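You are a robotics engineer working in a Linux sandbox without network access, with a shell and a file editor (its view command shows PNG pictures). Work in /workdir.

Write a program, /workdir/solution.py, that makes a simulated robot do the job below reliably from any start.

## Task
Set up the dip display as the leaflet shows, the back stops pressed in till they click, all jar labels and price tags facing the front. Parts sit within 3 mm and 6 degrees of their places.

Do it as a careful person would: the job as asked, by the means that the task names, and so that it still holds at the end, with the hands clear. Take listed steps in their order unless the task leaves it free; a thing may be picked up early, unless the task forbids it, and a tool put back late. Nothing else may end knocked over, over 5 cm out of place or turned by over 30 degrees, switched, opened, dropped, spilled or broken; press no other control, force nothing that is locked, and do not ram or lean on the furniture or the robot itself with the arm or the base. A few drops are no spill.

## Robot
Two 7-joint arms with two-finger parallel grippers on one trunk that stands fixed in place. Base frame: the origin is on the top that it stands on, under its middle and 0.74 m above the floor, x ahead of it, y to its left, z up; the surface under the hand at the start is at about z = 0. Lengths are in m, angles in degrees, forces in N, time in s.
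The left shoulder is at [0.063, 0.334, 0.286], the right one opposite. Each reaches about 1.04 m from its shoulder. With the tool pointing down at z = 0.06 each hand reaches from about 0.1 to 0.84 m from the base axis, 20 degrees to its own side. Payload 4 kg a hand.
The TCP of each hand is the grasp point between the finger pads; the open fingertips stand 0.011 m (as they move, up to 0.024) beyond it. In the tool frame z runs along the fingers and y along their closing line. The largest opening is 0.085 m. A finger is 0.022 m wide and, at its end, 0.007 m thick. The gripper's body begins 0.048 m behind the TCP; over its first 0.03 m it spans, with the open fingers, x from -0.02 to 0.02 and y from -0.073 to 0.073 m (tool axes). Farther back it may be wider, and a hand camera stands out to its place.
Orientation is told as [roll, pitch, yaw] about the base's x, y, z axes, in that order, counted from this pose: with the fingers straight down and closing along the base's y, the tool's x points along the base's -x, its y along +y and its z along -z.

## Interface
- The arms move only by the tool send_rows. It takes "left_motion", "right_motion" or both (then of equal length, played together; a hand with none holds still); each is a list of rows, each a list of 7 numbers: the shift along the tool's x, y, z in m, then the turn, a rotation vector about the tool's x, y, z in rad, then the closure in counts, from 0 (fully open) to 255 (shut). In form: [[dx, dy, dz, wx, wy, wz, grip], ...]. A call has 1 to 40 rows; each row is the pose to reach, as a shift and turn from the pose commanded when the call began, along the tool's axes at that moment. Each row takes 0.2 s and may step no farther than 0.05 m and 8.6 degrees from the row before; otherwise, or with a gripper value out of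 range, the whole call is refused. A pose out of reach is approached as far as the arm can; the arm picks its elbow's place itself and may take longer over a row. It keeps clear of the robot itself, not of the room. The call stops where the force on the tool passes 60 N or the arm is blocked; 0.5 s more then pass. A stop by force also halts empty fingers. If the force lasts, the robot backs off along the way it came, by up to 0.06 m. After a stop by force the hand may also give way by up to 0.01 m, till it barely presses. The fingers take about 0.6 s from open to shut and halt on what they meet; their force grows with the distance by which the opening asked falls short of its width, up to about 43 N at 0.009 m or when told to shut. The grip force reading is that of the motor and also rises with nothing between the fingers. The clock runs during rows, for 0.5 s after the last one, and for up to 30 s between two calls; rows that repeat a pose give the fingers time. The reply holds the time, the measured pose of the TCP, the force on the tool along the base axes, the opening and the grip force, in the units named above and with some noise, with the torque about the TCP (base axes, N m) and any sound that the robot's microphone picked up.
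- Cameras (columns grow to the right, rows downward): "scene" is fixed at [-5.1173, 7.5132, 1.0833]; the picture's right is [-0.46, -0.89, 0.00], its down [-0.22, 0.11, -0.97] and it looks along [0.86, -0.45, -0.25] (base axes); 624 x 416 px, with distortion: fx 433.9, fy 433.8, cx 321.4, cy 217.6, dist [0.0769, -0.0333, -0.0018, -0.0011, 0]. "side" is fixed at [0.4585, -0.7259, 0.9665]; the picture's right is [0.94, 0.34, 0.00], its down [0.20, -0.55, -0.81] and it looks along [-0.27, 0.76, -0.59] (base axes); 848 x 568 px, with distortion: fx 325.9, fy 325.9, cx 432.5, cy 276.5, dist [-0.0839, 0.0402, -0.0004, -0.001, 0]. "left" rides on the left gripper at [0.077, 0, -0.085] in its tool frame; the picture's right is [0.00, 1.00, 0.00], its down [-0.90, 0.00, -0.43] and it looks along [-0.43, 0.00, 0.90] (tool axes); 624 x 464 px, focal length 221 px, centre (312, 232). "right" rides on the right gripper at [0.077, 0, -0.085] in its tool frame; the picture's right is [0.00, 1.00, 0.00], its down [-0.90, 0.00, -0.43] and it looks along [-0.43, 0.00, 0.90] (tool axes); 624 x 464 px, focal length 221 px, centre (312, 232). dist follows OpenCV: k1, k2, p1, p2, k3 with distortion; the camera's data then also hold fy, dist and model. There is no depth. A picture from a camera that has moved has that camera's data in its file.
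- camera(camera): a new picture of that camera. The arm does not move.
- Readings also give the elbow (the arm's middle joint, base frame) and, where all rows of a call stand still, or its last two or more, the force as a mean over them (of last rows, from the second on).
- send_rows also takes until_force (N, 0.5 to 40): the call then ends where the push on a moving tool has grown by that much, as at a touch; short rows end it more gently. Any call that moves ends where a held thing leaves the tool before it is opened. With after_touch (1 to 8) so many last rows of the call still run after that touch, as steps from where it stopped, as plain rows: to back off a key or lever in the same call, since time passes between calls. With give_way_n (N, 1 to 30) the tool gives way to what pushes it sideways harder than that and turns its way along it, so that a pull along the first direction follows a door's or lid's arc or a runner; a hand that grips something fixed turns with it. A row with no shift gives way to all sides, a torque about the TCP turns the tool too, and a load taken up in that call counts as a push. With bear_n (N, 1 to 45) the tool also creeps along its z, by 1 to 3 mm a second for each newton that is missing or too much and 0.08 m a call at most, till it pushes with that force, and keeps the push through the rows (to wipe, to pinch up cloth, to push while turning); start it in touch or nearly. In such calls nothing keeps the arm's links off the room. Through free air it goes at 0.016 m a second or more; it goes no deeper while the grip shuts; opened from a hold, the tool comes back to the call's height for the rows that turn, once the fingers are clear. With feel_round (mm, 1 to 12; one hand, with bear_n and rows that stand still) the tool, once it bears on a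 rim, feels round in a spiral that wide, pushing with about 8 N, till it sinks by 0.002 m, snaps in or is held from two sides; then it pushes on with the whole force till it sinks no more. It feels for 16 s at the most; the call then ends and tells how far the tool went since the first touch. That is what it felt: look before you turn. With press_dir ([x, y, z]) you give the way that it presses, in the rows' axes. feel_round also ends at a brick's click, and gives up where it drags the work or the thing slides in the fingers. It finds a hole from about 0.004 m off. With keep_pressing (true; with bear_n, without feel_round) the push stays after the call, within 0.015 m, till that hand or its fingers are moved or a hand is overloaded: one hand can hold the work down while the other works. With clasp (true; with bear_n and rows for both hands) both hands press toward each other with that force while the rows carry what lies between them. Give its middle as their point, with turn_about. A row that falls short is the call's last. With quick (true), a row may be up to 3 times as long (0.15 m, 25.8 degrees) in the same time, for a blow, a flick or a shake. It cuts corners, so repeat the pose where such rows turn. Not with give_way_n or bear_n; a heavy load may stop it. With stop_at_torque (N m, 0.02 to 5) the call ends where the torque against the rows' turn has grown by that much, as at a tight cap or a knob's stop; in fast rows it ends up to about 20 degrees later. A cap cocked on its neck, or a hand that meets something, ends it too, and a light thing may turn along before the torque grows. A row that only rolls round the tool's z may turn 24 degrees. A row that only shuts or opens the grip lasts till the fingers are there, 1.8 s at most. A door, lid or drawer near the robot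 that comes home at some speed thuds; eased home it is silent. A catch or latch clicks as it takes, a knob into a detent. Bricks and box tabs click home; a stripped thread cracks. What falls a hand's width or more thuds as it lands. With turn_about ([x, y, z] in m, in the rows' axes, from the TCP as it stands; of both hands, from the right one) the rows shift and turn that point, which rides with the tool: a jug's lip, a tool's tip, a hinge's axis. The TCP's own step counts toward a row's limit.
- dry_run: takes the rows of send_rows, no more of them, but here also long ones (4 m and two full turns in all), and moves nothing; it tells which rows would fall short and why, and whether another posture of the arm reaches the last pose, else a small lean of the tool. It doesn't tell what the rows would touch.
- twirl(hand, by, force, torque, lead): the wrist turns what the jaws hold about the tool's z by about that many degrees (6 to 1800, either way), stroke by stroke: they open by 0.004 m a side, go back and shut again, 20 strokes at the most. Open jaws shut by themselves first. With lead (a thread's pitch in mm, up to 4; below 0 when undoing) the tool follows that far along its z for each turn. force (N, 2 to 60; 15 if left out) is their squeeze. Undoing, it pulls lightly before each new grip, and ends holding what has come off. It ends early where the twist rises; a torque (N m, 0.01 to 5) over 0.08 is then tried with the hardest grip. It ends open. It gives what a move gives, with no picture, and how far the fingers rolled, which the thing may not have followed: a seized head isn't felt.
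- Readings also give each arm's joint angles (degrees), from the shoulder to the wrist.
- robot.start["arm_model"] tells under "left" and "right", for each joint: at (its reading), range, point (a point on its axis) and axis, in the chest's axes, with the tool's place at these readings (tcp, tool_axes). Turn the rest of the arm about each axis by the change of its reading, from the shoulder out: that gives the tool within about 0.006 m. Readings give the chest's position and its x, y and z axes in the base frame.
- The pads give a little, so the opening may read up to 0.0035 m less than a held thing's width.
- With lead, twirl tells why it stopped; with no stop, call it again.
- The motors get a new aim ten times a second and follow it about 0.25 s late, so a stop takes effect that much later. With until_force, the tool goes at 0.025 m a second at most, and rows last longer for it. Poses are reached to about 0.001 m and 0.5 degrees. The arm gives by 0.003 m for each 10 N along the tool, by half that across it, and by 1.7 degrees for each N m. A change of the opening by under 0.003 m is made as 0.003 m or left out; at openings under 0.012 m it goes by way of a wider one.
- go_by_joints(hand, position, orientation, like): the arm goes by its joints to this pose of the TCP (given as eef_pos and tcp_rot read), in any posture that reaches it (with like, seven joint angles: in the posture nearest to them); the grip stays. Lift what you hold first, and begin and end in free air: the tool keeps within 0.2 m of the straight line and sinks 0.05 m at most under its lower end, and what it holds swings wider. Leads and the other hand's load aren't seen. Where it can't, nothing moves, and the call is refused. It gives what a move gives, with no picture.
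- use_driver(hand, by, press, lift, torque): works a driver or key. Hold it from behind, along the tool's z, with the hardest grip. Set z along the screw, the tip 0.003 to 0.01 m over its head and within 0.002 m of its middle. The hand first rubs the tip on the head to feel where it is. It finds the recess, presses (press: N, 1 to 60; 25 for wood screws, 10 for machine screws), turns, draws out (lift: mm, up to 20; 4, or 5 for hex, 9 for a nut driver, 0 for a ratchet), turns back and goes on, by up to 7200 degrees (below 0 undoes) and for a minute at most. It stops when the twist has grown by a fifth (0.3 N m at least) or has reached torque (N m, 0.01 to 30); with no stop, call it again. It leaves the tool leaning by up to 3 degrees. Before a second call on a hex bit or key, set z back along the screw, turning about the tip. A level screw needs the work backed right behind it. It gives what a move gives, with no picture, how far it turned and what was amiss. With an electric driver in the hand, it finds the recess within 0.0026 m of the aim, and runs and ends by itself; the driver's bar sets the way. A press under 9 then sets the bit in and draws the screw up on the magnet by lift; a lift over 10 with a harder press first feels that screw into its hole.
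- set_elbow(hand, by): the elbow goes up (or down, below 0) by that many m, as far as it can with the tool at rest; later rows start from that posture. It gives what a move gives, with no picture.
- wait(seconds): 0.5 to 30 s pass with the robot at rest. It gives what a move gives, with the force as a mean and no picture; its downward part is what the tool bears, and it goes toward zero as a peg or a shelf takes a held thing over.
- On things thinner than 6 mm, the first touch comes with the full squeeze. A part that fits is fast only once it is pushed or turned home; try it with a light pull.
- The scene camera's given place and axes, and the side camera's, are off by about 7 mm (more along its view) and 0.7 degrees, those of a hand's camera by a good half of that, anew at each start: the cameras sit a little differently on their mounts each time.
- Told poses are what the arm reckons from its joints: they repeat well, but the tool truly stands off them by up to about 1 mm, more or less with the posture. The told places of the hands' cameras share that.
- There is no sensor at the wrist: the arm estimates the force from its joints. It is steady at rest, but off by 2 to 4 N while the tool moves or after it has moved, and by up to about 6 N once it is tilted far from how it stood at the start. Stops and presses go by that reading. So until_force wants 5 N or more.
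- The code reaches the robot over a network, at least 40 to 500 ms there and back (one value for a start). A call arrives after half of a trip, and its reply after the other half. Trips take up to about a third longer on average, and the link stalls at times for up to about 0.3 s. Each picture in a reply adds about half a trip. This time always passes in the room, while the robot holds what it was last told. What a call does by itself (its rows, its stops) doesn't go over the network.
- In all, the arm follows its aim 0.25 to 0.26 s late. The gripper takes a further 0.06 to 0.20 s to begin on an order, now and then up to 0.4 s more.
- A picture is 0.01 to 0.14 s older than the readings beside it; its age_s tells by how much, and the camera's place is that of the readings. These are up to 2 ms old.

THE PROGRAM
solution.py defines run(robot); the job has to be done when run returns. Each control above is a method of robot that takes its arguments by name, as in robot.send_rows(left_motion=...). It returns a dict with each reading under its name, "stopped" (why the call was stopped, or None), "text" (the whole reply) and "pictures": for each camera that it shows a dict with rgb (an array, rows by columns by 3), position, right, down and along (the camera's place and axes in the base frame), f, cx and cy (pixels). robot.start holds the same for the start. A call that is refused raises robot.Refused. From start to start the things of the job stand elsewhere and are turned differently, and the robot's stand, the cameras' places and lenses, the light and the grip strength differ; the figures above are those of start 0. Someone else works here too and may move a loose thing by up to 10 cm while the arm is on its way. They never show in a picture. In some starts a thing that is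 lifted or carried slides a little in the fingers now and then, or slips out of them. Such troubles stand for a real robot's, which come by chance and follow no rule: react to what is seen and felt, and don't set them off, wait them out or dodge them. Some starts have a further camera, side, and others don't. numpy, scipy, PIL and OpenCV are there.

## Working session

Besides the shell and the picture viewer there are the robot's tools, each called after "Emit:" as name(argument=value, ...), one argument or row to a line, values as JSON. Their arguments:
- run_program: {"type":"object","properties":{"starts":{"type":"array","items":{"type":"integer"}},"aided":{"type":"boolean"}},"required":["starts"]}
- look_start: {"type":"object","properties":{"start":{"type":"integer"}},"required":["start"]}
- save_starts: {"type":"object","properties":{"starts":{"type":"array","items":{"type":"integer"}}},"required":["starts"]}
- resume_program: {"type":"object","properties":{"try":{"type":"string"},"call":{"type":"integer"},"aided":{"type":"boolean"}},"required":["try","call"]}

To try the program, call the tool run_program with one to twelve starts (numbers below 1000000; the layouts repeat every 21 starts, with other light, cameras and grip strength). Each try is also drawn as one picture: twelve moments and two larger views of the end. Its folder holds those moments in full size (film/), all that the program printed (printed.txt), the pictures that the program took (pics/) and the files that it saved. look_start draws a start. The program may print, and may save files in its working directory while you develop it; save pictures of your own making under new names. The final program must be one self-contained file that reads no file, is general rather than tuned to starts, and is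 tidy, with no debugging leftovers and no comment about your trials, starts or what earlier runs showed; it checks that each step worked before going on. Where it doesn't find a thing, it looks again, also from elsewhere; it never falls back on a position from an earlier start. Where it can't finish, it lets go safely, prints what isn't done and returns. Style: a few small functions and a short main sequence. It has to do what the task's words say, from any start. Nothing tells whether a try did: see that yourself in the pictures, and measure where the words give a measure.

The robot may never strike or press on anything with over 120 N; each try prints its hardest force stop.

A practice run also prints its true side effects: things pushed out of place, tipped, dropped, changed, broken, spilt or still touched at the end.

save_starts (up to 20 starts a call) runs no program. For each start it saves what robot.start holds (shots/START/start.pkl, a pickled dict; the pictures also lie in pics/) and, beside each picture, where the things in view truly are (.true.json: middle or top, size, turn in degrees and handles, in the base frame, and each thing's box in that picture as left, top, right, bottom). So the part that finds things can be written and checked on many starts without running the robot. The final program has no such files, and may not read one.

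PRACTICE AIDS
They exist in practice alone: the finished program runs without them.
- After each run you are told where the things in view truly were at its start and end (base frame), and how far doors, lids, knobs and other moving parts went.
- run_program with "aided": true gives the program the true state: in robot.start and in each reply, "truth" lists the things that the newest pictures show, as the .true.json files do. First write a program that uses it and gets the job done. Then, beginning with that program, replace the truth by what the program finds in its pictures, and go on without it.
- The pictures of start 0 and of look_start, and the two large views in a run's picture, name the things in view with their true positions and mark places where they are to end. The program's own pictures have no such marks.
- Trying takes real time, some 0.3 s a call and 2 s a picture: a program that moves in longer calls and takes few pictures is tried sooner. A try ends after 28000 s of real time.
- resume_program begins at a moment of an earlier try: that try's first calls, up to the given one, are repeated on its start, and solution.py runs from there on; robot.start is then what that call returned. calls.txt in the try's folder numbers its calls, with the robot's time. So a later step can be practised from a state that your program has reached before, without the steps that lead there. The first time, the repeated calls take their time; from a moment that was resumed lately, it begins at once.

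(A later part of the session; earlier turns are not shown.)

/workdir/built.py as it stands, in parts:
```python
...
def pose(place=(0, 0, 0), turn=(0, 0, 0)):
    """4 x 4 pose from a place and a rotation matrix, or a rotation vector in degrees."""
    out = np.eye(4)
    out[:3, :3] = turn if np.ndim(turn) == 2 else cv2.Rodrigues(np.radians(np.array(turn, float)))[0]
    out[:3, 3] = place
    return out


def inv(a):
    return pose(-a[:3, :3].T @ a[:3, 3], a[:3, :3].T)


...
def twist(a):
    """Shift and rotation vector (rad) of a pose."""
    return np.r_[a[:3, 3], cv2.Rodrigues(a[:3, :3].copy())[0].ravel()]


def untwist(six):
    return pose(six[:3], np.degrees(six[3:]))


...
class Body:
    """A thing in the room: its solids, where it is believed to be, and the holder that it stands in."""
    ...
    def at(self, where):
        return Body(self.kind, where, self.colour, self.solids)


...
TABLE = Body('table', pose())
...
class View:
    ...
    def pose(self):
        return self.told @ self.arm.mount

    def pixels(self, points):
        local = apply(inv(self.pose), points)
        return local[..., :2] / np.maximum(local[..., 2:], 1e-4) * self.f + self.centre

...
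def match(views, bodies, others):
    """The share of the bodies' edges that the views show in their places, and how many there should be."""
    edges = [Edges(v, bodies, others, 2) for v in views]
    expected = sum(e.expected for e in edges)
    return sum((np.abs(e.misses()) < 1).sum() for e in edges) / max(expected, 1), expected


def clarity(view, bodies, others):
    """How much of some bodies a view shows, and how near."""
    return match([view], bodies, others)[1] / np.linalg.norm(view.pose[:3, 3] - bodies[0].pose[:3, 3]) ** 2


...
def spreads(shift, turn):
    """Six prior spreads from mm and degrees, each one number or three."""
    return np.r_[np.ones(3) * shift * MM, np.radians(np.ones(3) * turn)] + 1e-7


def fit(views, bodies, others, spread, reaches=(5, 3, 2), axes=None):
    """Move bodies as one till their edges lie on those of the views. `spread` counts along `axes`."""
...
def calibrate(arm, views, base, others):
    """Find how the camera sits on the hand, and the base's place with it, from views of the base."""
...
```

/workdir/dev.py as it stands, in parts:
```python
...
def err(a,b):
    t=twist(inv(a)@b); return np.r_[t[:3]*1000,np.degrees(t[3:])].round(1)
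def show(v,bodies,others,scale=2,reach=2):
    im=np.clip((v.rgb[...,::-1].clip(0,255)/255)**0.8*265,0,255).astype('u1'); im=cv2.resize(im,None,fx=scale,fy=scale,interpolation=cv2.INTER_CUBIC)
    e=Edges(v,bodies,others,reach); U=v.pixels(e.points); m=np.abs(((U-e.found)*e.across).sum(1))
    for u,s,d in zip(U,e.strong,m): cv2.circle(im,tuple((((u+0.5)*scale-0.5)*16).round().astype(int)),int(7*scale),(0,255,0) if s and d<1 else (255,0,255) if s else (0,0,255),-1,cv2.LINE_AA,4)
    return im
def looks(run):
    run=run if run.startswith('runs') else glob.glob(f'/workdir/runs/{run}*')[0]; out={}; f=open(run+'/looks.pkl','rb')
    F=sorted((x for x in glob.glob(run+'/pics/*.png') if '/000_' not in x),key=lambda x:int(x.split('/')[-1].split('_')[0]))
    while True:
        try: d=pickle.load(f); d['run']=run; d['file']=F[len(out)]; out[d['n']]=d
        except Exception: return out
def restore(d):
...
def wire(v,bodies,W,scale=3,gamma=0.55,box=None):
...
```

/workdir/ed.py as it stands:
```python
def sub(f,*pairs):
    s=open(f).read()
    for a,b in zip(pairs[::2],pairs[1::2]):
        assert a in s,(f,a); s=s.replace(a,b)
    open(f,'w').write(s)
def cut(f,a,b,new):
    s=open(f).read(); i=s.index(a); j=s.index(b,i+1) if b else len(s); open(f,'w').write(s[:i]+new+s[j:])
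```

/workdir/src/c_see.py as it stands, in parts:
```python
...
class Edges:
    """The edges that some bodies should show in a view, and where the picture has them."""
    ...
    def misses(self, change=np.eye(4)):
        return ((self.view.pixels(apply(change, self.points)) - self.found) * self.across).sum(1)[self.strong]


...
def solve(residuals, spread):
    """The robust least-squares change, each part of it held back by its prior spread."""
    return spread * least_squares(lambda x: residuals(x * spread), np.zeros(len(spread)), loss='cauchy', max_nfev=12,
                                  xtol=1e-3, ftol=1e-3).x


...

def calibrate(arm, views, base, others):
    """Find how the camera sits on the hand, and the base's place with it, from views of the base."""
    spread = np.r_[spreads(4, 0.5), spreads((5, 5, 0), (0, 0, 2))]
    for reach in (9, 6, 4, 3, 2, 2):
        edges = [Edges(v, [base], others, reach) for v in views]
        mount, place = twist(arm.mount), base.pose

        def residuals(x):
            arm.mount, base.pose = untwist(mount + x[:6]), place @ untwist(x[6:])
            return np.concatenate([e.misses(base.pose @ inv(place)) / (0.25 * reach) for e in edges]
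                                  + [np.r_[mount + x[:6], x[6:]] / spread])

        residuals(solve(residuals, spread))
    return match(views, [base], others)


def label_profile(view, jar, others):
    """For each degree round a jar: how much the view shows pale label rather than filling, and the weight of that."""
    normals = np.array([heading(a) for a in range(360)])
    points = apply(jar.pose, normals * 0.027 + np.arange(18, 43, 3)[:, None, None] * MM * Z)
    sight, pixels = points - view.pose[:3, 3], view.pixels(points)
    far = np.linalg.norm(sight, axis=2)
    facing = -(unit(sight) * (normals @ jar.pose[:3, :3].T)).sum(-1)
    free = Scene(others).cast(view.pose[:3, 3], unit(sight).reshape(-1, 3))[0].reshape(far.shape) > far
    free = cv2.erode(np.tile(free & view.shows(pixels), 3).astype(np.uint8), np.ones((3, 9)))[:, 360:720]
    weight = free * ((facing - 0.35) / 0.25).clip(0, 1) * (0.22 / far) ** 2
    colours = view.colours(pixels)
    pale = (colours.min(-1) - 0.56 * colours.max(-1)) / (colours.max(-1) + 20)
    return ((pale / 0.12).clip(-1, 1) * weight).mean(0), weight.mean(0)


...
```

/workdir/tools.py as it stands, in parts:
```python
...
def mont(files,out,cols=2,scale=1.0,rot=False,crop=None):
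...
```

View /workdir/start0/pics/000_side.png

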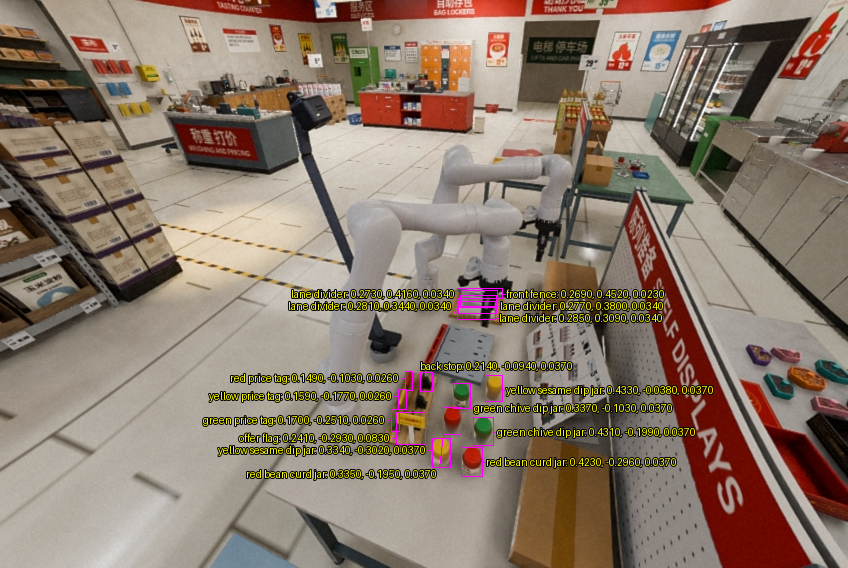

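```bash
cd /workdir; ls runs; ls runs/012*26 | head; cat runs/012*26/log.txt | cut -c1-220 | tail -70
```

```text
002_start1
003_start0
004_start0
005_start0
006_start0
007_start18
008_start21
008_start39
009_start21
009_start39
010_start21
010_start23
011_start23
012_start21
012_start22
012_start23
012_start26
012_start28
calls.txt
film
film.png
log.txt
looks.pkl
pics
printed.txt
solution.py
texts.txt
 > put #180 t=238 left grasp(w12 [ 4.  0. 50.] lean10) [288.4 318.3   7.2]/-0.3 0.012
  look #185 left (put) stop* true-est [-1.5 -0.1  1. ] yaw 0.4 tilt 1; red jar true-est [ 5.8 -0.4  0. ] yaw -37.2 tilt 0
  = align base@[241.  250.6  -0.6]/-0 -> [-1.2  0.3  0.2]/-0.0 (0.1s)
      #189 t=248 send_rows left 15 [292.  318.3  58. ] F [1.7, -2.6, -3.2] gap 0.0121 stopped in row 7 (left hand): touch ['heard: snap']
  look #192 left (put) stop true-est [-0.1 -0.6  0.4] yaw -0.6 tilt 0; red jar true-est [ 5.8 -0.4  0. ] yaw -37.2 tilt 0
> install #192 t=251 stop None [47.  0.  8.]/0.0
 = next_move [stop@[178.5 -38.    6. ]/-10] [286.9 250.5   7.7]/-0.4 -> [0.771 stop@[178.5 -38.    6. ]/-10 left grasp(w12 [ 4.  0. 50.] lean10) [286.9 250.5   7.7]/-0.4] (0.6s)
 > pick #192 t=251 left stop@[178.5 -38.    6. ]/-10 grasp(w12 [ 4.  0. 50.] lean10)
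  look #197 left (pick) stop true-est [108.5 356.    2. ] yaw 9.3 tilt 0; red jar true-est [ 5.8 -0.4  0. ] yaw -37.2 tilt 0
  = align stop@[178.5 -38.    6. ]/-10 -> [ 0.8 -0.6 -0.5]/0.1 (0.1s)
      #199 t=260 send_rows left 10 [182.7 -38.3  56.5] F [-1.7, -1.2, 2.3] gap 0.0217  
  look #204 left (pick) stop* true-est [107.8 356.3   2.1] yaw 9.2 tilt 0; red jar true-est [ 5.8 -0.4  0. ] yaw -37.2 tilt 0
 > put #205 t=265 left grasp(w12 [ 4.  0. 50.] lean10) [286.9 250.5   7.7]/-0.4 0.012
  look #210 left (put) stop* true-est [  0.9  67.1 -20. ] yaw -0.4 tilt 0; red jar true-est [ 5.8 -0.4  0. ] yaw -37.2 tilt 0
  = align base@[239.9 250.8  -0.3]/-0 -> [0.7 0.  0.3]/0.0 (0.1s)
      #214 t=274 send_rows left 15 [291.6 250.5  59.2] F [-1.1, -1.5, 5.0] gap 0.0121 stopped in row 6 (left hand): touch 
  look #217 left (put) stop true-est [-0.2 67.2  0.5] yaw -0.7 tilt 0; red jar true-est [ 5.8 -0.4  0. ] yaw -37.2 tilt 0
 > press #217 t=277 stop@[287.5 250.7   7.5]/-0
  look #223 left (press) stop true-est [-0.2 67.2  0.5] yaw -0.7 tilt 0; red jar true-est [ 5.8 -0.4  0. ] yaw -37.2 tilt 0
  = align stop@[287.5 250.7   7.5]/-0 -> [-0.2  0.1  0.5]/-0.0 (0.2s)
      #227 t=285 send_rows left 10 [294.4 250.5  88.9] F [-1.0, 0.3, 3.2] gap 0.0 stopped in row 3 (left hand): touch 
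      #228 t=286 send_rows left  [294.6 250.6  88.7] F [-1.4, -0.3, 15.5] gap 0.0  
      #229 t=287 send_rows left  [296.2 250.1  88.2] F [-1.2, 0.9, 27.6] gap 0.0  
      #230 t=288 send_rows left  [295.  250.2  87.4] F [-4.1, -0.1, 39.5] gap 0.0  ['heard: snap']
> install #232 t=290 stop None [ 47. -68.   8.]/0.0
 = next_move [stop@[ 166.1 -112.2    6. ]/-10] [287.  182.6   8. ]/-0.4 -> [5.96 stop@[ 166.1 -112.2    6. ]/-10 left grasp(w3 [-14.  19.  76.] lean10) [287.  182.6   8. ]/-0.4] (0.4s)
 > pick #232 t=290 left stop@[ 166.1 -112.2    6. ]/-10 grasp(w3 [-14.  19.  76.] lean10)
  look #236 left (pick) stop true-est [121.  430.1   2. ] yaw 9.2 tilt 0; red jar true-est [ 5.8 -0.4  0. ] yaw -37.2 tilt 0
  = align stop@[ 166.1 -112.2    6. ]/-10 -> [-0.9 -0.4  1. ]/0.1 (0.1s)
      #238 t=298 send_rows left 10 [155.  -91.4  82.6] F [-1.6, 0.7, 2.6] gap 0.0149  
  look #243 left (pick) stop* true-est [121.7 362.5   2.1] yaw 10.1 tilt 0; red jar true-est [ 5.8 -0.4  0. ] yaw -37.2 tilt 0
 > put #244 t=303 left grasp(w3 [-14.  19.  76.] lean10) [287.  182.6   8. ]/-0.4 0.012
  look #249 left (put) stop* true-est [  0.9  67.7 -20.3] yaw 0.5 tilt 0; red jar true-est [ 5.8 -0.4  0. ] yaw -37.2 tilt 0
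  = align base@[240.4 250.8  -0.2]/-0 -> [ 0.8 -0.8 -1.5]/-0.0 (0.2s)
      #253 t=313 send_rows left 15 [273.3 200.   84.1] F [-1.2, -0.7, 1.1] gap 0.004 stopped in row 7 (left hand): touch ['heard: snap']
  look #256 left (put) stop true-est [ -0.6 136.5  -0.1] yaw -0.6 tilt 0; red jar true-est [ 5.8 -0.4  0. ] yaw -37.2 tilt 0
> install #256 t=315 fence None [-87.   0.   6.]/0.0
 = next_move [fence@[235.9 585.7   5.4]/100] [154.4 250.5   6.1]/-0.4 -> [5.64 fence@[235.9 585.7   5.4]/100 left grasp(w4 [  0. -74.  44.] lean20) [154.4 250.5   6.1]/-0.4] (0.2s)
 > pick #256 t=315 left fence@[235.9 585.7   5.4]/100 grasp(w4 [  0. -74.  44.] lean20)
  look #261 left (pick) fence true-est [-0.9 -0.7  0.6] yaw 0.4 tilt 0; red jar true-est [ 5.8 -0.4  0. ] yaw -37.2 tilt 0
  = align fence@[235.9 585.7   5.4]/100 -> [-3.2  2.  -5.8]/-0.3 (0.1s)
      #263 t=324 send_rows left 10 [308.1 598.6  49. ] F [-1.2, -0.6, 3.0] gap 0.0149  
  look #268 left (pick) fence* true-est [-0.5 -1.3  0.4] yaw 0.6 tilt 1; red jar true-est [ 5.8 -0.4  0. ] yaw -37.2 tilt 0
 > put #269 t=329 left grasp(w4 [  0. -74.  44.] lean20) [154.4 250.5   6.1]/-0.4 0.012
  look #274 left (put) fence* true-est [-0.2  1.1  0.3] yaw 0.3 tilt 1; red jar true-est [ 5.8 -0.4  0. ] yaw -37.2 tilt 0
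  = align base@[241.4 249.9   0.2]/-0 -> [-0.1 -0.4  1.2]/0.1 (0.2s)
      #278 t=342 send_rows left 15 [153.3 175.5  51.6] F [-0.3, -0.7, 1.4] gap 0.004 stopped in row 14 (left hand): touch 
  look #281 left (put) fence true-est [-1.1 -1.2 -0.1] yaw 0.3 tilt 0; red jar true-est [ 5.8 -0.4  0. ] yaw -37.2 tilt 0
> install #281 t=344 jar red [ 1.5 68.  20. ]/0.0
 > face #281 t=344 red jar@[279.2 -44.6  -0. ]/-3
  look #287 left (peek) red jar true-est [ 5.8 -0.4  0. ] yaw -37.2 tilt 0
  = read_label [] red jar@[284.7 -44.1  -0. ]/-3 [table@[0. 0. 0.]/0] -> [0.00302 0] (0.0s)
  look #291 left (peek) red jar true-est [62.3 27.1  0. ] yaw 4.8 tilt 0
  = read_label [] red jar@[284.8 -44.1  -0. ]/-46 [table@[0. 0. 0.]/0] -> [-0.629 -0.547] (0.0s)
      #292 t=366 set_elbow left 0.03277147774364497 [211.1 -70.6 100.9] F [-0.8, -0.4, 2.2] gap 0.0849  
  look #298 left (peek) red jar true-est [62.2 27.1  0. ] yaw -14.2 tilt 0
  = read_label [] red jar@[284.7 -44.1  -0. ]/-27 [table@[0. 0. 0.]/0] -> [-0.741 -0.751] (0.0s)
      #299 t=379 set_elbow left 0.0335775260307285 [302.8  33.   99.6] F [-1.6, 0.5, 1.5] gap 0.0849  
  look #305 left (peek) red jar true-est [62.3 27.1  0. ] yaw 0.8 tilt 0
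  = read_label [] red jar@[284.8 -44.1  -0. ]/-42 [table@[0. 0. 0.]/0] -> [-0.809 -0.793] (0.0s)
 = face  -> [-0.809 -0.793] (1.6s)
 = next_move [red jar@[284.8 -44.1  -0. ]/-32] [243.  317.7  19.7]/-0.3 -> [1.58 red jar@[284.8 -44.1  -0. ]/-32 left grasp(w46 [ 5. -0. 82.] lean20) [243.  317.7  19.7]/-0.3] (0.5s)
 > pick #305 t=389 left red jar@[284.8 -44.1  -0. ]/-32 grasp(w46 [ 5. -0. 82.] lean20)
      #306 t=392 set_elbow left 0.032369292963081886 [210.5 -70.6 100.7] F [-1.6, 1.0, 1.6] gap 0.0849  
  look #310 left (pick) red jar true-est [62.2 27.1  0. ] yaw -9.2 tilt 0
  = align red jar@[284.8 -44.1  -0. ]/-32 -> [11.9 -3.4 -0.2]/0.0 (0.0s)
 !! pick: Trouble the red jar is not where it was
!! install: Trouble the red jar is not where it was
Not done: the red jar is not where it was
END t=398 cpu=33 calls=310
```

```bash
cd /workdir; cat > t15.py <<'E'
from dev import *
L=looks('012_start26')
ims=[]
for n in (287,291,298,305):
    v,W,_=restore(L[n]); J=[b for b in W if b.kind=='jar']
    print(n,v.pose[:3,3].round(3))
    ims.append(wire(v,J,W,scale=1.5,gamma=0.8))
mont(ims,'m1.png',2)
E
OMP_NUM_THREADS=1 python t15.py
```

```text
287 [0.268 0.101 0.199]
291 [ 0.135 -0.098  0.189]
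298 [0.326 0.113 0.186]
305 [ 0.134 -0.1    0.188]
```

View /workdir/m1.png

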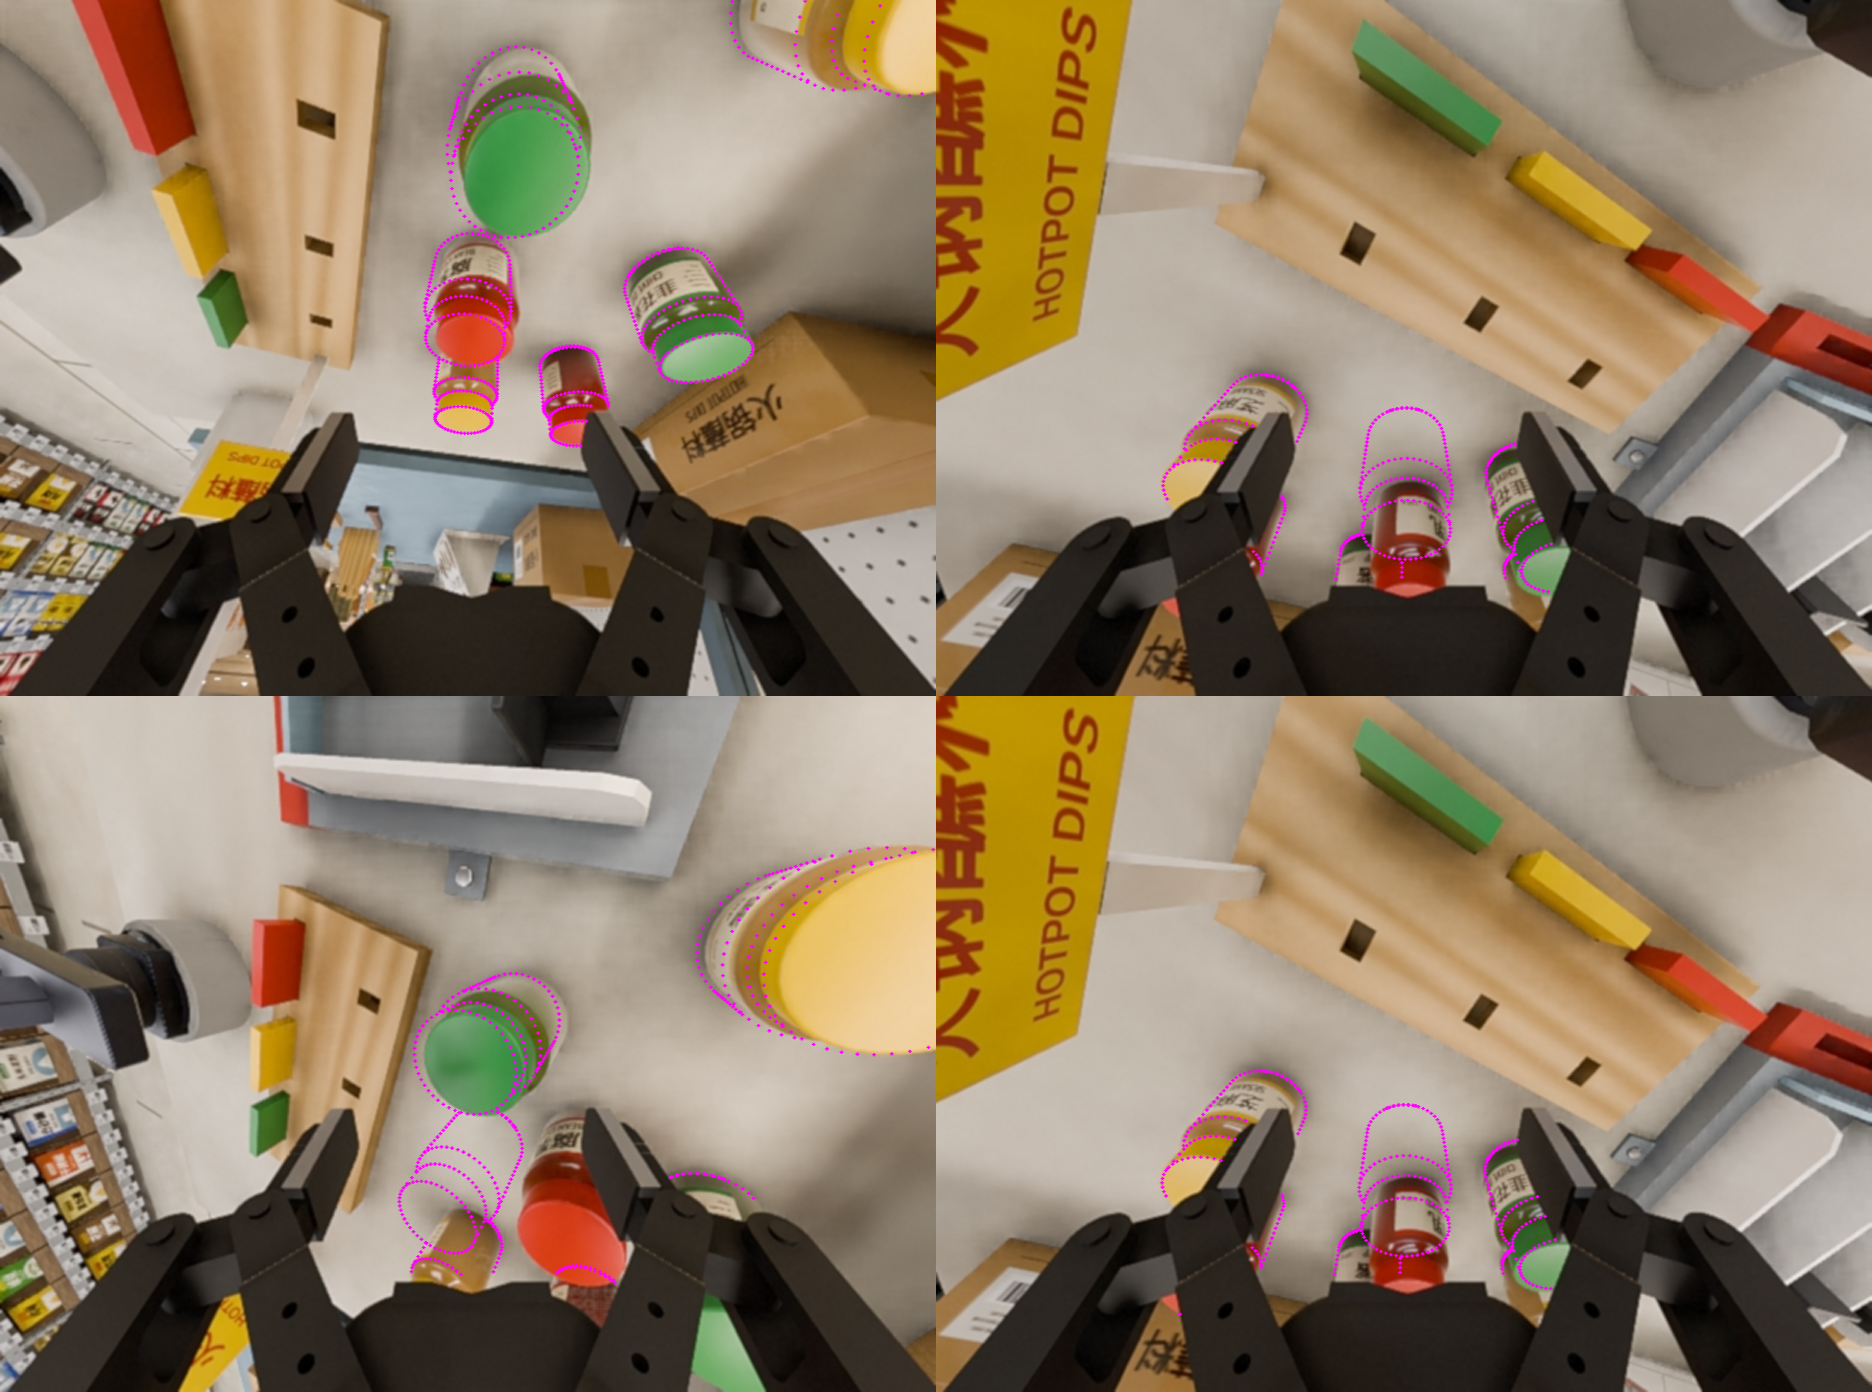

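```bash
cd /workdir; cat > t16.py <<'E'
from dev import *
run=sys.argv[1]
L=looks(run); ns=list(L)
sv=[n for n in ns if L[n]['who'] in ('sweep','peek') and any(k=='unknown' for k,*_ in L[n]['things'])]
after=[n for n in ns if n>sv[-1]]
mount={}; gain={}
for n in ns[::-1]: mount.setdefault(L[n]['arm'],L[n]['mount']); gain.setdefault(L[n]['arm'],L[n]['gain'])
_,W,_=restore(L[after[0]])
V=[]
for n in sv:
    v,_,_=restore(L[n]); v.arm.mount=mount[L[n]['arm']]; v.arm.gain=gain[L[n]['arm']]; v.n=n; V.append(v)
T={}
for n in sv:
    for t in L[n]['truth']:
        if 'jar' in t['name']: T[tuple(t['centre'])]=t
print({k:err(np.eye(4),m) for k,m in mount.items()})
ims=[]
for b in W:
    if b.kind=='jar':
        t=min(T.values(),key=lambda t:np.linalg.norm(t['centre']-b.pose[:3,3])); O=[o for o in W if o is not b]
        P=pose([*t['centre'][:2],0]); print(b,'est-true',err(P,pose(b.pose[:3,3]))[:2])
        for v in sorted(V,key=lambda v:-clarity(v,[b],O))[:4]:
            c=b.at(P); m0=match([v],[c],O); m=fit([v],[c],O,spreads((8,8,0),0),(4,2,2)); print('   ',v.n,v.arm.name,'%.2f'%np.linalg.norm(v.pose[:3,3]-P[:3,3]),np.round(m0,2),np.round(m,2),err(P,c.pose)[:2])
            u=v.pixels(P[:3,3]+Z*0.06).astype(int); im=np.pad(show(v,[b.at(P)],O,4),((200,200),(200,200),(0,0))); ims.append(im[max(0,u[1]*4+50):u[1]*4+350,max(0,u[0]*4+50):u[0]*4+350])
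mont(ims,'m1.png',8,0.8)
E
OMP_NUM_THREADS=1 python t16.py 012_start26
```

```text
{'left': array([-0.3, -3.8, -5.9,  0. , -0. ,  0.4]), 'right': array([0., 0., 0., 0., 0., 0.])}
red jar est-true [-0.5 -0.4]
    25 right 0.47 [ 0.27 64.  ] [ 1. 62.] [-5.3  1.1]
    22 right 0.55 [ 0.51 76.  ] [ 0.97 76.  ] [-1.1  2.7]
    11 left 0.74 [ 0.42 78.  ] [ 0.83 78.  ] [-3.   0.7]
    14 left 0.53 [ 0.87 38.  ] [ 0.97 38.  ] [-1.  -0.3]
yellow jar est-true [-2.9 -1. ]
    44 right 0.36 [ 0.05 44.  ] [ 0.92 52.  ] [-7.3  4.4]
    68 left 0.41 [ 0.83 52.  ] [ 0.88 52.  ] [-1.5  0.3]
    28 right 0.35 [ 0.17 30.  ] [ 0.92 39.  ] [-7.1 -0.3]
    52 left 0.39 [ 0.77 35.  ] [ 0.86 36.  ] [-1.1 -0.1]
green jar est-true [-3.9  0.5]
    28 right 0.35 [ 0.24 74.  ] [ 0.78 76.  ] [-4.5  1.5]
    56 left 0.35 [ 0.53 76.  ] [ 0.95 76.  ] [-0.9  0.7]
    37 right 0.38 [ 0.39 76.  ] [ 0.95 76.  ] [1.9 1.8]
    44 right 0.39 [ 0.17 76.  ] [ 0.18 76.  ] [-3.5  1.9]
red jar est-true [-5.8  0.4]
    44 right 0.45 [ 0.14 76.  ] [ 0.21 76.  ] [-0.1  4.2]
    25 right 0.48 [ 0.41 76.  ] [ 0.95 76.  ] [-3.8  0.8]
    37 right 0.43 [ 0.34 59.  ] [ 0.77 61.  ] [1.3 2.2]
    14 left 0.50 [ 0.89 76.  ] [ 0.96 76.  ] [-0.8  0.5]
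yellow jar est-true [-1.5  0.4]
    25 right 0.47 [ 0.4 68. ] [ 0.81 64.  ] [-6.5  1.1]
    14 left 0.54 [ 0.65 54.  ] [ 0.94 53.  ] [-1.8  0.1]
    22 right 0.56 [ 0.5 52. ] [ 0.62 52.  ] [-0.9  2.7]
    44 right 0.52 [ 0.09 32.  ] [ 0.89 44.  ] [-6.1 11.9]
green jar est-true [-1.  -0.4]
    14 left 0.49 [ 0.76 76.  ] [ 0.87 76.  ] [-1.  -0.3]
    25 right 0.48 [ 0.23 66.  ] [ 0.94 67.  ] [-5.4  0.4]
    52 left 0.49 [ 0.68 62.  ] [ 0.86 64.  ] [-1.9 -0.1]
    37 right 0.48 [ 0.57 46.  ] [ 0.98 46.  ] [-0.7  1.8]
```

View /workdir/m1.png

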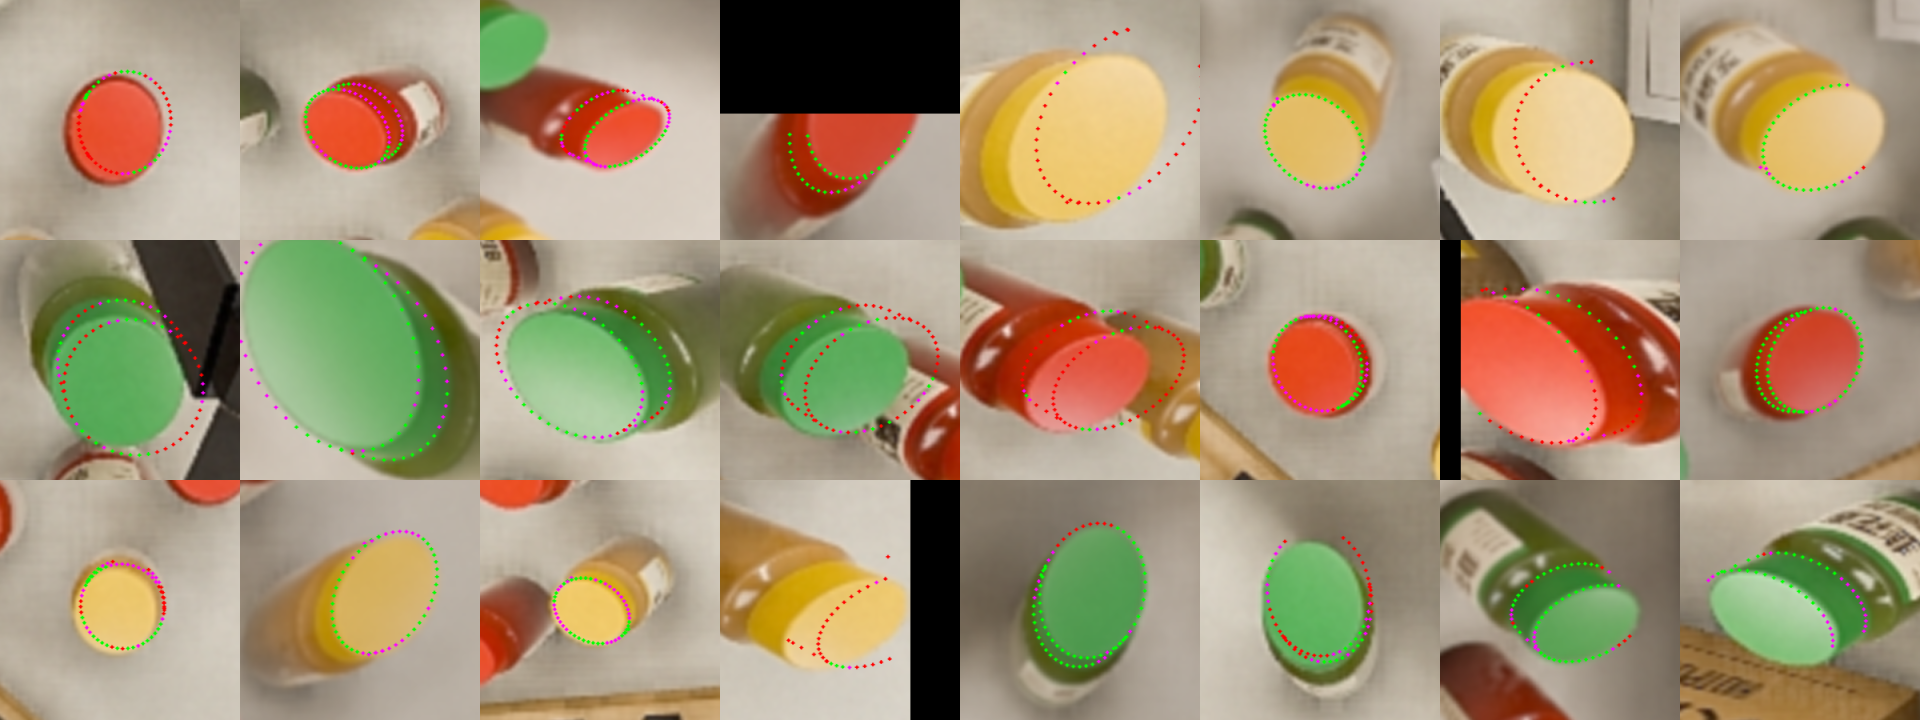

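```bash
cd /workdir; cat >> dev.py <<'E'
def survey_views(run):
    "views of the survey with freshly calibrated mounts, the world after the survey, true jars"
    L=looks(run); ns=list(L)
    sv=[n for n in ns if L[n]['who'] in ('sweep','peek') and any(k=='unknown' for k,*_ in L[n]['things'])]
    after=[n for n in ns if n>sv[-1]]; _,W,_=restore(L[after[0]]); V=[]
    A={a:types.SimpleNamespace(mount=np.eye(4),gain=[L[n]['gain'] for n in ns if L[n]['arm']==a][-1],name=a) for a in ('left','right')}
    for n in sv:
        v,w,_=restore(L[n]); v.arm=A[L[n]['arm']]; v.n=n; v.who=L[n]['who']; V.append(v)
        if v.who=='peek' and not hasattr(A['left'],'base'): A['left'].base=[b for b in w if b.kind=='base'][0]
    base=A['left'].base
    for a in ('right','left'):
        m=calibrate(A[a],[v for v in V if v.who=='peek' and v.arm is A[a]][:5],base,[TABLE]); print(a,np.round(m,2),err(np.eye(4),A[a].mount),err(np.eye(4),base.pose))
    T={tuple(t['centre']):t for n in sv for t in L[n]['truth']}
    return V,W,list(T.values())
E
cat > t16.py <<'E'
from dev import *
V,W,T=survey_views(sys.argv[1]); T=[t for t in T if 'jar' in t['name']]
ims=[]
for b in W:
    if b.kind=='jar':
        t=min(T,key=lambda t:np.linalg.norm(t['centre']-b.pose[:3,3])); O=[o for o in W if o is not b]
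        P=pose([*t['centre'][:2],0]); print(b,P[:2,3],'est-true',err(P,pose(b.pose[:3,3]))[:2],end='')
        for v in sorted(V,key=lambda v:-clarity(v,[b],O))[:4]:
            c=b.at(P); m0=match([v],[c],O); m=fit([v],[c],O,spreads((8,8,0),0),(4,2,2)); print(' |',v.n,v.arm.name[0],'%.2f %.2f'%(m0[0],m[0]),err(P,c.pose)[:2],end='')
        print()
E
for r in 26 22; do OMP_NUM_THREADS=1 python t16.py 012_start$r; done; grep -E "locate|calibrate" runs/012_start26/log.txt | cut -c1-200
```

```text
right [   0.9 4647. ] [ 3.3 -3.5 -5.4 -0.3 -0.2  0.7] [239.4 250.3  -0.    0.   -0.   -1. ]
left [   0.88 4758.  ] [-0.3 -3.9 -5.9  0.  -0.   0.4] [240.3 250.4  -0.    0.   -0.   -0.3]
red jar [ 0.388 -0.138] est-true [-0.5 -0.4] | 25 r 0.95 1.00 [-0.2 -0.6] | 22 r 0.39 0.95 [4.6 0.1] | 11 l 0.45 0.85 [-2.9  0.7] | 14 l 0.87 0.97 [-1.  -0.2]
yellow jar [0.387 0.115] est-true [-2.9 -1. ] | 44 r 0.29 0.94 [-3.  -1.1] | 68 l 0.83 0.88 [-1.4  0.3] | 28 r 0.15 0.89 [-2.6 -2.2] | 52 l 0.77 0.86 [-1.1 -0.1]
green jar [0.288 0.048] est-true [-3.9  0.5] | 56 l 0.53 0.96 [-0.9  0.7] | 37 r 0.20 0.96 [-4.2  0.4] | 44 r 0.28 0.86 [-3.5  1.1] | 28 r 0.37 0.91 [-2.7 -0.1]
red jar [ 0.285 -0.045] est-true [-5.8  0.4] | 44 r 0.26 0.95 [-5.4  1.3] | 37 r 0.16 0.82 [-6.2  0.2] | 25 r 0.59 0.92 [1.9 0.8] | 14 l 0.89 0.96 [-0.8  0.5]
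yellow jar [ 0.293 -0.142] est-true [-1.5  0.4] | 25 r 0.70 0.64 [-0.6  0.7] | 14 l 0.63 0.98 [-1.8  0.2] | 22 r 0.51 0.87 [1.6 2. ] | 44 r 0.18 0.98 [-7.3  1.6]
green jar [ 0.417 -0.029] est-true [-1.  -0.4] | 14 l 0.75 0.87 [-0.9 -0.3] | 25 r 0.54 0.94 [ 1.4 -1.2] | 52 l 0.68 0.86 [-1.8 -0.1] | 37 r 0.22 0.98 [-6.4 -2.4]
right [   0.9 4581. ] [-1.3  0.8  1.3  0.  -0.3  0.4] [ 239.7 -250.7    0.    -0.    -0.    -0.1]
left [   0.88 4704.  ] [-0.2  0.1 -3.7 -0.3  0.7 -1. ] [ 239.8 -250.6    0.    -0.    -0.     0.6]
red jar [ 0.437 -0.655] est-true [-0.5 -0.2] | 23 r 0.97 0.95 [-0.4  0.2] | 20 r 0.81 0.86 [-0.6 -0.8] | 90 r 0.95 0.96 [ 0.  -0.6] | 26 r 0.86 0.84 [-0.5 -0.5]
yellow jar [ 0.268 -0.642] est-true [ 0.1 -0.9] | 20 r 0.84 0.80 [-0.1 -1. ] | 96 r 0.88 0.88 [-0.1 -1. ] | 93 r 0.77 0.82 [-0.3 -0.9] | 59 l 0.24 1.00 [4.8 0.9]
green jar [ 0.44  -0.558] est-true [ 0.2 -0.8] | 23 r 0.88 0.91 [ 0.1 -0.5] | 90 r 0.64 0.68 [-0.1 -1.2] | 29 r 0.78 0.90 [ 0.3 -1.5] | 52 l 0.31 0.84 [3.6 1.9]
red jar [ 0.285 -0.545] est-true [-0.9 -0.8] | 33 r 0.46 0.99 [-1.  -0.8] | 29 r 0.77 0.91 [-0.8 -1.6] | 59 l 0.39 0.86 [2.9 1.1] | 93 r 0.93 0.92 [-0.4 -0.2]
yellow jar [ 0.389 -0.426] est-true [-0.3 -0.7] | 23 r 0.79 0.76 [-0.4 -0.6] | 29 r 0.75 0.70 [-0.4 -0.7] | 93 r 0.79 0.79 [-0.2 -0.6] | 52 l 0.29 0.65 [1.7 1.8]
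green jar [ 0.258 -0.45 ] est-true [-0.8 -0.5] | 33 r 0.66 0.96 [-0.9 -0.5] | 43 r 0.84 0.89 [-0.6 -0.5] | 64 l 0.25 0.87 [2.1 0.4] | 59 l 0.43 0.82 [2.  0.6]
 = locate [] [base@[0. 0. 0.]/0] range(-48, 49, 6) -> [0.856 [base@[236.8 252.6  -0. ]/0]] (1.9s)
 = calibrate right [] base@[236.8 252.6  -0. ]/0 [table@[0. 0. 0.]/0] -> [0.898 4647] (0.7s)
 = calibrate left [] base@[239.4 250.3  -0. ]/-1 [table@[0. 0. 0.]/0] -> [0.879 4758] (0.7s)
 = locate [] [rack@[0. 0. 0.]/0] range(-48, 49, 6) -> [0.9 [rack@[251.2 513.5   0. ]/9]] (3.5s)
 = locate [] [board@[0. 0. 0.]/0] range(-48, 49, 6) -> [0.424 [board@[143.3 -38.5  -0. ]/-12]] (6.8s)
 = locate [] [red jar@[0. 0. 0.]/0] [0] -> [0.534 [red jar@[ 387.5 -138.4   -0. ]/-1]] (1.5s)
 = locate [] [yellow jar@[0. 0. 0.]/0] [0] -> [0.66 [yellow jar@[384.1 114.   -0. ]/2]] (1.1s)
 = locate [] [green jar@[0. 0. 0.]/0] [0] -> [0.612 [green jar@[284.1  48.5  -0. ]/5]] (0.9s)
 = locate [] [red jar@[0. 0. 0.]/0] [0] -> [0.489 [red jar@[279.2 -44.6  -0. ]/-3]] (1.4s)
 = locate [] [yellow jar@[0. 0. 0.]/0] [0] -> [0.634 [yellow jar@[ 291.5 -141.6    0. ]/-1]] (1.1s)
 = locate [] [green jar@[0. 0. 0.]/0] [0] -> [0.664 [green jar@[416.  -29.4  -0. ]/0]] (0.9s)
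```

```bash
cd /workdir; python - <<'E'
from ed import *
cut('src/c_see.py','def calibrate(','def label_profile','''def calibrate(arms, views, base, others):
    """Find how each camera sits on its hand, and the base's place with that, from views of the base."""
    spread = np.r_[spreads(4, 0.5), spreads(4, 0.5), spreads((5, 5, 0), (0, 0, 2))]
    for reach in (9, 6, 4, 3, 2, 2):
        edges = [Edges(v, [base], others, reach) for v in views]
        mounts, place = np.concatenate([twist(arm.mount) for arm in arms]), base.pose

        def residuals(x):
            for arm, six in zip(arms, (mounts + x[:12]).reshape(2, 6)):
                arm.mount = untwist(six)
            base.pose = place @ untwist(x[12:])
            return np.concatenate([e.misses(base.pose @ inv(place)) / (0.25 * reach) for e in edges]
                                  + [np.r_[mounts + x[:12], x[12:]] / spread])

        residuals(solve(residuals, spread))
    return min(match([v for v in views if v.arm is arm], [base], others)[0] for arm in arms)


''')
sub('dev.py',"""    for a in ('right','left'):
        m=calibrate(A[a],[v for v in V if v.who=='peek' and v.arm is A[a]][:5],base,[TABLE]); print(a,np.round(m,2),err(np.eye(4),A[a].mount),err(np.eye(4),base.pose))""",
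"""    m=calibrate(list(A.values()),V[:16],base,[TABLE,Body('trunk',pose())]); print(np.round(m,2),*[err(np.eye(4),A[a].mount) for a in A],err(np.eye(4),base.pose))""")
E
for r in 21 22 23 26 28; do OMP_NUM_THREADS=1 python t16.py 012_start$r | cut -c1-210; done
```

```text
0.91 [ 0.3 -0.9 -4.9 -0.2 -0.   0.1] [ 2.9 -4.  -7.3  0.1  0.1 -0.4] [290.7  99.6  -0.   -0.   -0.   -0. ]
red jar [ 0.423 -0.296] est-true [-0.5 -1.5] | 22 r 0.93 0.97 [ 0.5 -1. ] | 25 r 0.96 0.97 [ 0.6 -0.1] | 28 r 0.87 0.87 [0.7 0.7] | 19 r 0.81 0.81 [ 0.6 -0.5]
yellow jar [ 0.433 -0.038] est-true [-0.6 -2. ] | 65 l 0.67 0.98 [ 0.4 -0.8] | 28 r 0.81 0.98 [1.  0.1] | 43 r 0.68 1.00 [ 1.2 -0.6] | 25 r 0.83 0.98 [ 0.8 -0.6]
green jar [ 0.337 -0.103] est-true [-2.3 -1.5] | 43 r 0.84 0.94 [ 1.  -0.6] | 65 l 0.75 0.82 [ 0.1 -0.7] | 32 r 0.79 0.88 [ 0.8 -0.8] | 54 l 0.89 0.94 [ 0.1 -0.5]
red jar [ 0.335 -0.195] est-true [-2.5 -0.5] | 32 r 0.85 0.91 [ 0.8 -0.6] | 28 r 0.89 0.92 [0.5 0.2] | 25 r 0.82 0.93 [0.8 0.4] | 40 r 0.81 0.88 [ 0.6 -0.7]
yellow jar [ 0.334 -0.302] est-true [ 0.  -0.2] | 22 r 0.74 0.74 [ 1.3 -1.7] | 25 r 0.96 0.98 [-0.1  0.7] | 19 r 0.61 0.61 [-0.4 -0.2] | 28 r 0.97 0.94 [0.6 1.4]
green jar [ 0.431 -0.199] est-true [-2.7 -1.1] | 28 r 0.89 0.93 [0.5 0.8] | 25 r 0.89 0.97 [0.6 0.4] | 32 r 0.67 0.89 [ 1.3 -0.6] | 22 r 0.94 0.95 [ 0.6 -0.5]
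0.9 [ 1.7  0.5 -3.8 -0.2  0.3 -0.5] [-1.2  0.7  1.3 -0.  -0.3  0.3] [ 239.7 -250.7    0.    -0.    -0.    -0. ]
red jar [ 0.437 -0.655] est-true [-0.5 -0.2] | 23 r 0.97 0.93 [-0.2  0.5] | 20 r 0.82 0.86 [-0.5 -0.4] | 90 r 0.94 0.96 [0.2 0. ] | 26 r 0.86 0.84 [-0.2  0.3]
yellow jar [ 0.268 -0.642] est-true [ 0.1 -0.9] | 20 r 0.86 0.80 [ 0.  -0.9] | 96 r 0.90 0.88 [ 0.2 -0.8] | 93 r 0.80 0.84 [-0.1 -0.7] | 59 l 0.90 1.00 [ 0.7 -0.7]
green jar [ 0.44  -0.558] est-true [ 0.2 -0.8] | 23 r 0.89 0.91 [ 0.3 -0.2] | 90 r 0.68 0.70 [ 0.1 -0.8] | 29 r 0.86 0.90 [ 0.4 -0.9] | 52 l 0.86 0.88 [-0.3  0.6]
red jar [ 0.285 -0.545] est-true [-0.9 -0.8] | 33 r 0.57 0.97 [-0.9 -0.6] | 29 r 0.86 0.91 [-0.4 -1.2] | 59 l 0.84 0.86 [-0.2 -0.2] | 93 r 0.95 0.95 [-0.3 -0.1]
yellow jar [ 0.389 -0.426] est-true [-0.3 -0.7] | 23 r 0.77 0.76 [-0.3 -0.5] | 29 r 0.75 0.70 [-0.1 -0.3] | 93 r 0.77 0.79 [-0.1 -0.4] | 52 l 0.66 0.61 [-0.4  0.3]
green jar [ 0.258 -0.45 ] est-true [-0.8 -0.5] | 33 r 0.74 0.96 [-0.9 -0.4] | 64 l 0.87 0.87 [-0.4  0.1] | 43 r 0.84 0.89 [-0.4 -0.4] | 59 l 0.82 0.82 [-0.1  0.2]
0.9 [ 1.5 -1.6 -1.5  0.6 -0.3  0.1] [-1.7  0.6  4.1 -0.3  0.2 -0.1] [289.6 200.3   0.    0.   -0.    0. ]
red jar [ 0.432 -0.223] est-true [ 4.4 -3.3] | 25 r 0.85 0.96 [-0.3  1.4] | 22 r 0.99 1.00 [ 0.4 -0.5] | 19 r 0.68 0.69 [-0.  -0.4] | 28 r 0.38 0.57 [-0.4  1.8]
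yellow jar [ 0.339 -0.218] est-true [-1.   1.4] | 25 r 0.75 0.82 [0.6 1.5] | 22 r 0.83 0.94 [ 0.7 -1.3] | 28 r 0.58 1.00 [-0.   2.9] | 11 l 0.65 1.00 [0.2 3.1]
green jar [ 0.335 -0.01 ] est-true [-1.3  0.3] | 62 l 0.70 0.87 [-0.3  0.9] | 58 l 0.78 0.84 [-0.5  0.5] | 66 l 0.67 0.92 [-0.8  0.6] | 32 r 0.61 0.87 [-1.   1.1]
red jar [ 0.335 -0.095] est-true [-1.2  0.8] | 62 l 0.58 0.95 [-0.5  1.1] | 28 r 0.47 0.89 [-0.8  1.9] | 25 r 0.94 0.97 [-0.2  0.8] | 32 r 0.41 0.92 [-1.2  1.4]
yellow jar [0.43  0.008] est-true [-1. -1.] | 14 l 0.91 0.93 [-0.6 -0.2] | 25 r 0.88 0.96 [-0.8  0. ] | 36 r 0.56 0.56 [-0.6  0.9] | 28 r 0.41 0.84 [-1.5  1.4]
green jar [ 0.485 -0.085] est-true [ 7.1 -5.2] | 25 r 0.84 0.94 [0.1 0.6] | 22 r 0.96 0.96 [ 0.7 -0.7] | 32 r 0.54 0.92 [-0.9  1.5] | 28 r 0.26 0.82 [-0.5  2.5]
0.88 [ 0.1 -3.8 -6.7  0.  -0.   0.1] [ 1.4 -3.1 -4.5 -0.2  0.3 -0.1] [239.9 250.4  -0.    0.   -0.   -0. ]
red jar [ 0.388 -0.138] est-true [-0.5 -0.4] | 25 r 0.98 1.00 [-0.5  0.7] | 22 r 0.97 0.97 [ 0.1 -0.1] | 19 r 0.76 0.76 [-0.  0.] | 11 l 0.74 0.85 [-0.1  1.9]
yellow jar [0.387 0.115] est-true [-2.9 -1. ] | 44 r 0.33 0.96 [-1.1  1.7] | 68 l 0.87 0.87 [-0.3  0.8] | 28 r 0.68 0.88 [-1.2 -0. ] | 52 l 0.81 0.86 [-0.   0.5]
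green jar [0.288 0.048] est-true [-3.9  0.5] | 56 l 0.95 0.96 [0.2 0.3] | 28 r 0.72 0.92 [-0.5  1. ] | 37 r 0.38 0.97 [-0.9  1.9] | 44 r 0.43 0.88 [-0.3  2.3]
red jar [ 0.285 -0.045] est-true [-5.8  0.4] | 44 r 0.38 0.93 [-0.6  2.4] | 37 r 0.29 0.82 [-1.3  2.1] | 25 r 0.89 0.91 [0.1 0.2] | 14 l 0.99 0.96 [0.4 0.3]
yellow jar [ 0.293 -0.142] est-true [-1.5  0.4] | 25 r 0.72 0.66 [-1.2  0.4] | 14 l 0.96 0.96 [-0.1  0.1] | 22 r 0.58 0.58 [-0.4 -0.2] | 44 r 0.31 0.98 [-0.9  3.1]
green jar [ 0.417 -0.029] est-true [-1.  -0.4] | 14 l 0.88 0.87 [0.3 0.2] | 25 r 0.88 0.93 [-0.9  0.5] | 52 l 0.87 0.89 [-0.   0.8] | 37 r 0.22 0.98 [-2.4  2.1]
0.9 [ 1.2 -3.6 -1.3  0.2 -0.6 -0.4] [-2.6 -2.3  0.2  0.1 -0.   0.2] [290.  -99.7   0.    0.   -0.    0. ]
red jar [ 0.501 -0.439] est-true [-0.   1.3] | 22 r 0.84 0.88 [-0.4  0.4] | 25 r 0.93 0.98 [-0.1  1.1] | 51 l 0.44 0.67 [0.7 2. ] | 19 r 0.95 1.00 [-0.   0.9]
yellow jar [ 0.445 -0.303] est-true [0.4 0.3] | 67 l 0.67 0.56 [1.9 0.9] | 22 r 0.98 0.98 [ 0.4 -0.2] | 28 r 0.59 0.75 [ 0.1 -0.3] | 51 l 0.63 0.58 [0.6 0.3]
green jar [ 0.338 -0.3  ] est-true [-1.   0.9] | 56 l 0.59 0.79 [-0.2  0.9] | 67 l 0.62 0.80 [-0.4  1. ] | 59 l 0.58 0.68 [-0.1  0.8] | 44 r 0.63 0.88 [-0.8  1.1]
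red jar [ 0.335 -0.395] est-true [0.5 1.7] | 44 r 0.55 0.91 [-0.8  1.7] | 63 l 0.38 0.83 [-1.1  2.4] | 28 r 0.81 0.88 [-0.5  0.9] | 59 l 0.70 0.79 [0.1 0.7]
yellow jar [ 0.345 -0.492] est-true [0.7 3.8] | 22 r 0.76 0.81 [-0.6  0.4] | 44 r 0.40 0.97 [-0.7  3.4] | 19 r 0.73 0.84 [0.  1.2] | 63 l 0.23 0.95 [-0.8  4.4]
green jar [ 0.42  -0.395] est-true [0.5 1.7] | 28 r 0.82 0.97 [-0.5  1.1] | 22 r 0.89 0.97 [-0.4  0.3] | 41 r 0.59 0.82 [-1.   2.5] | 25 r 0.96 0.96 [-0.3  1. ]
```

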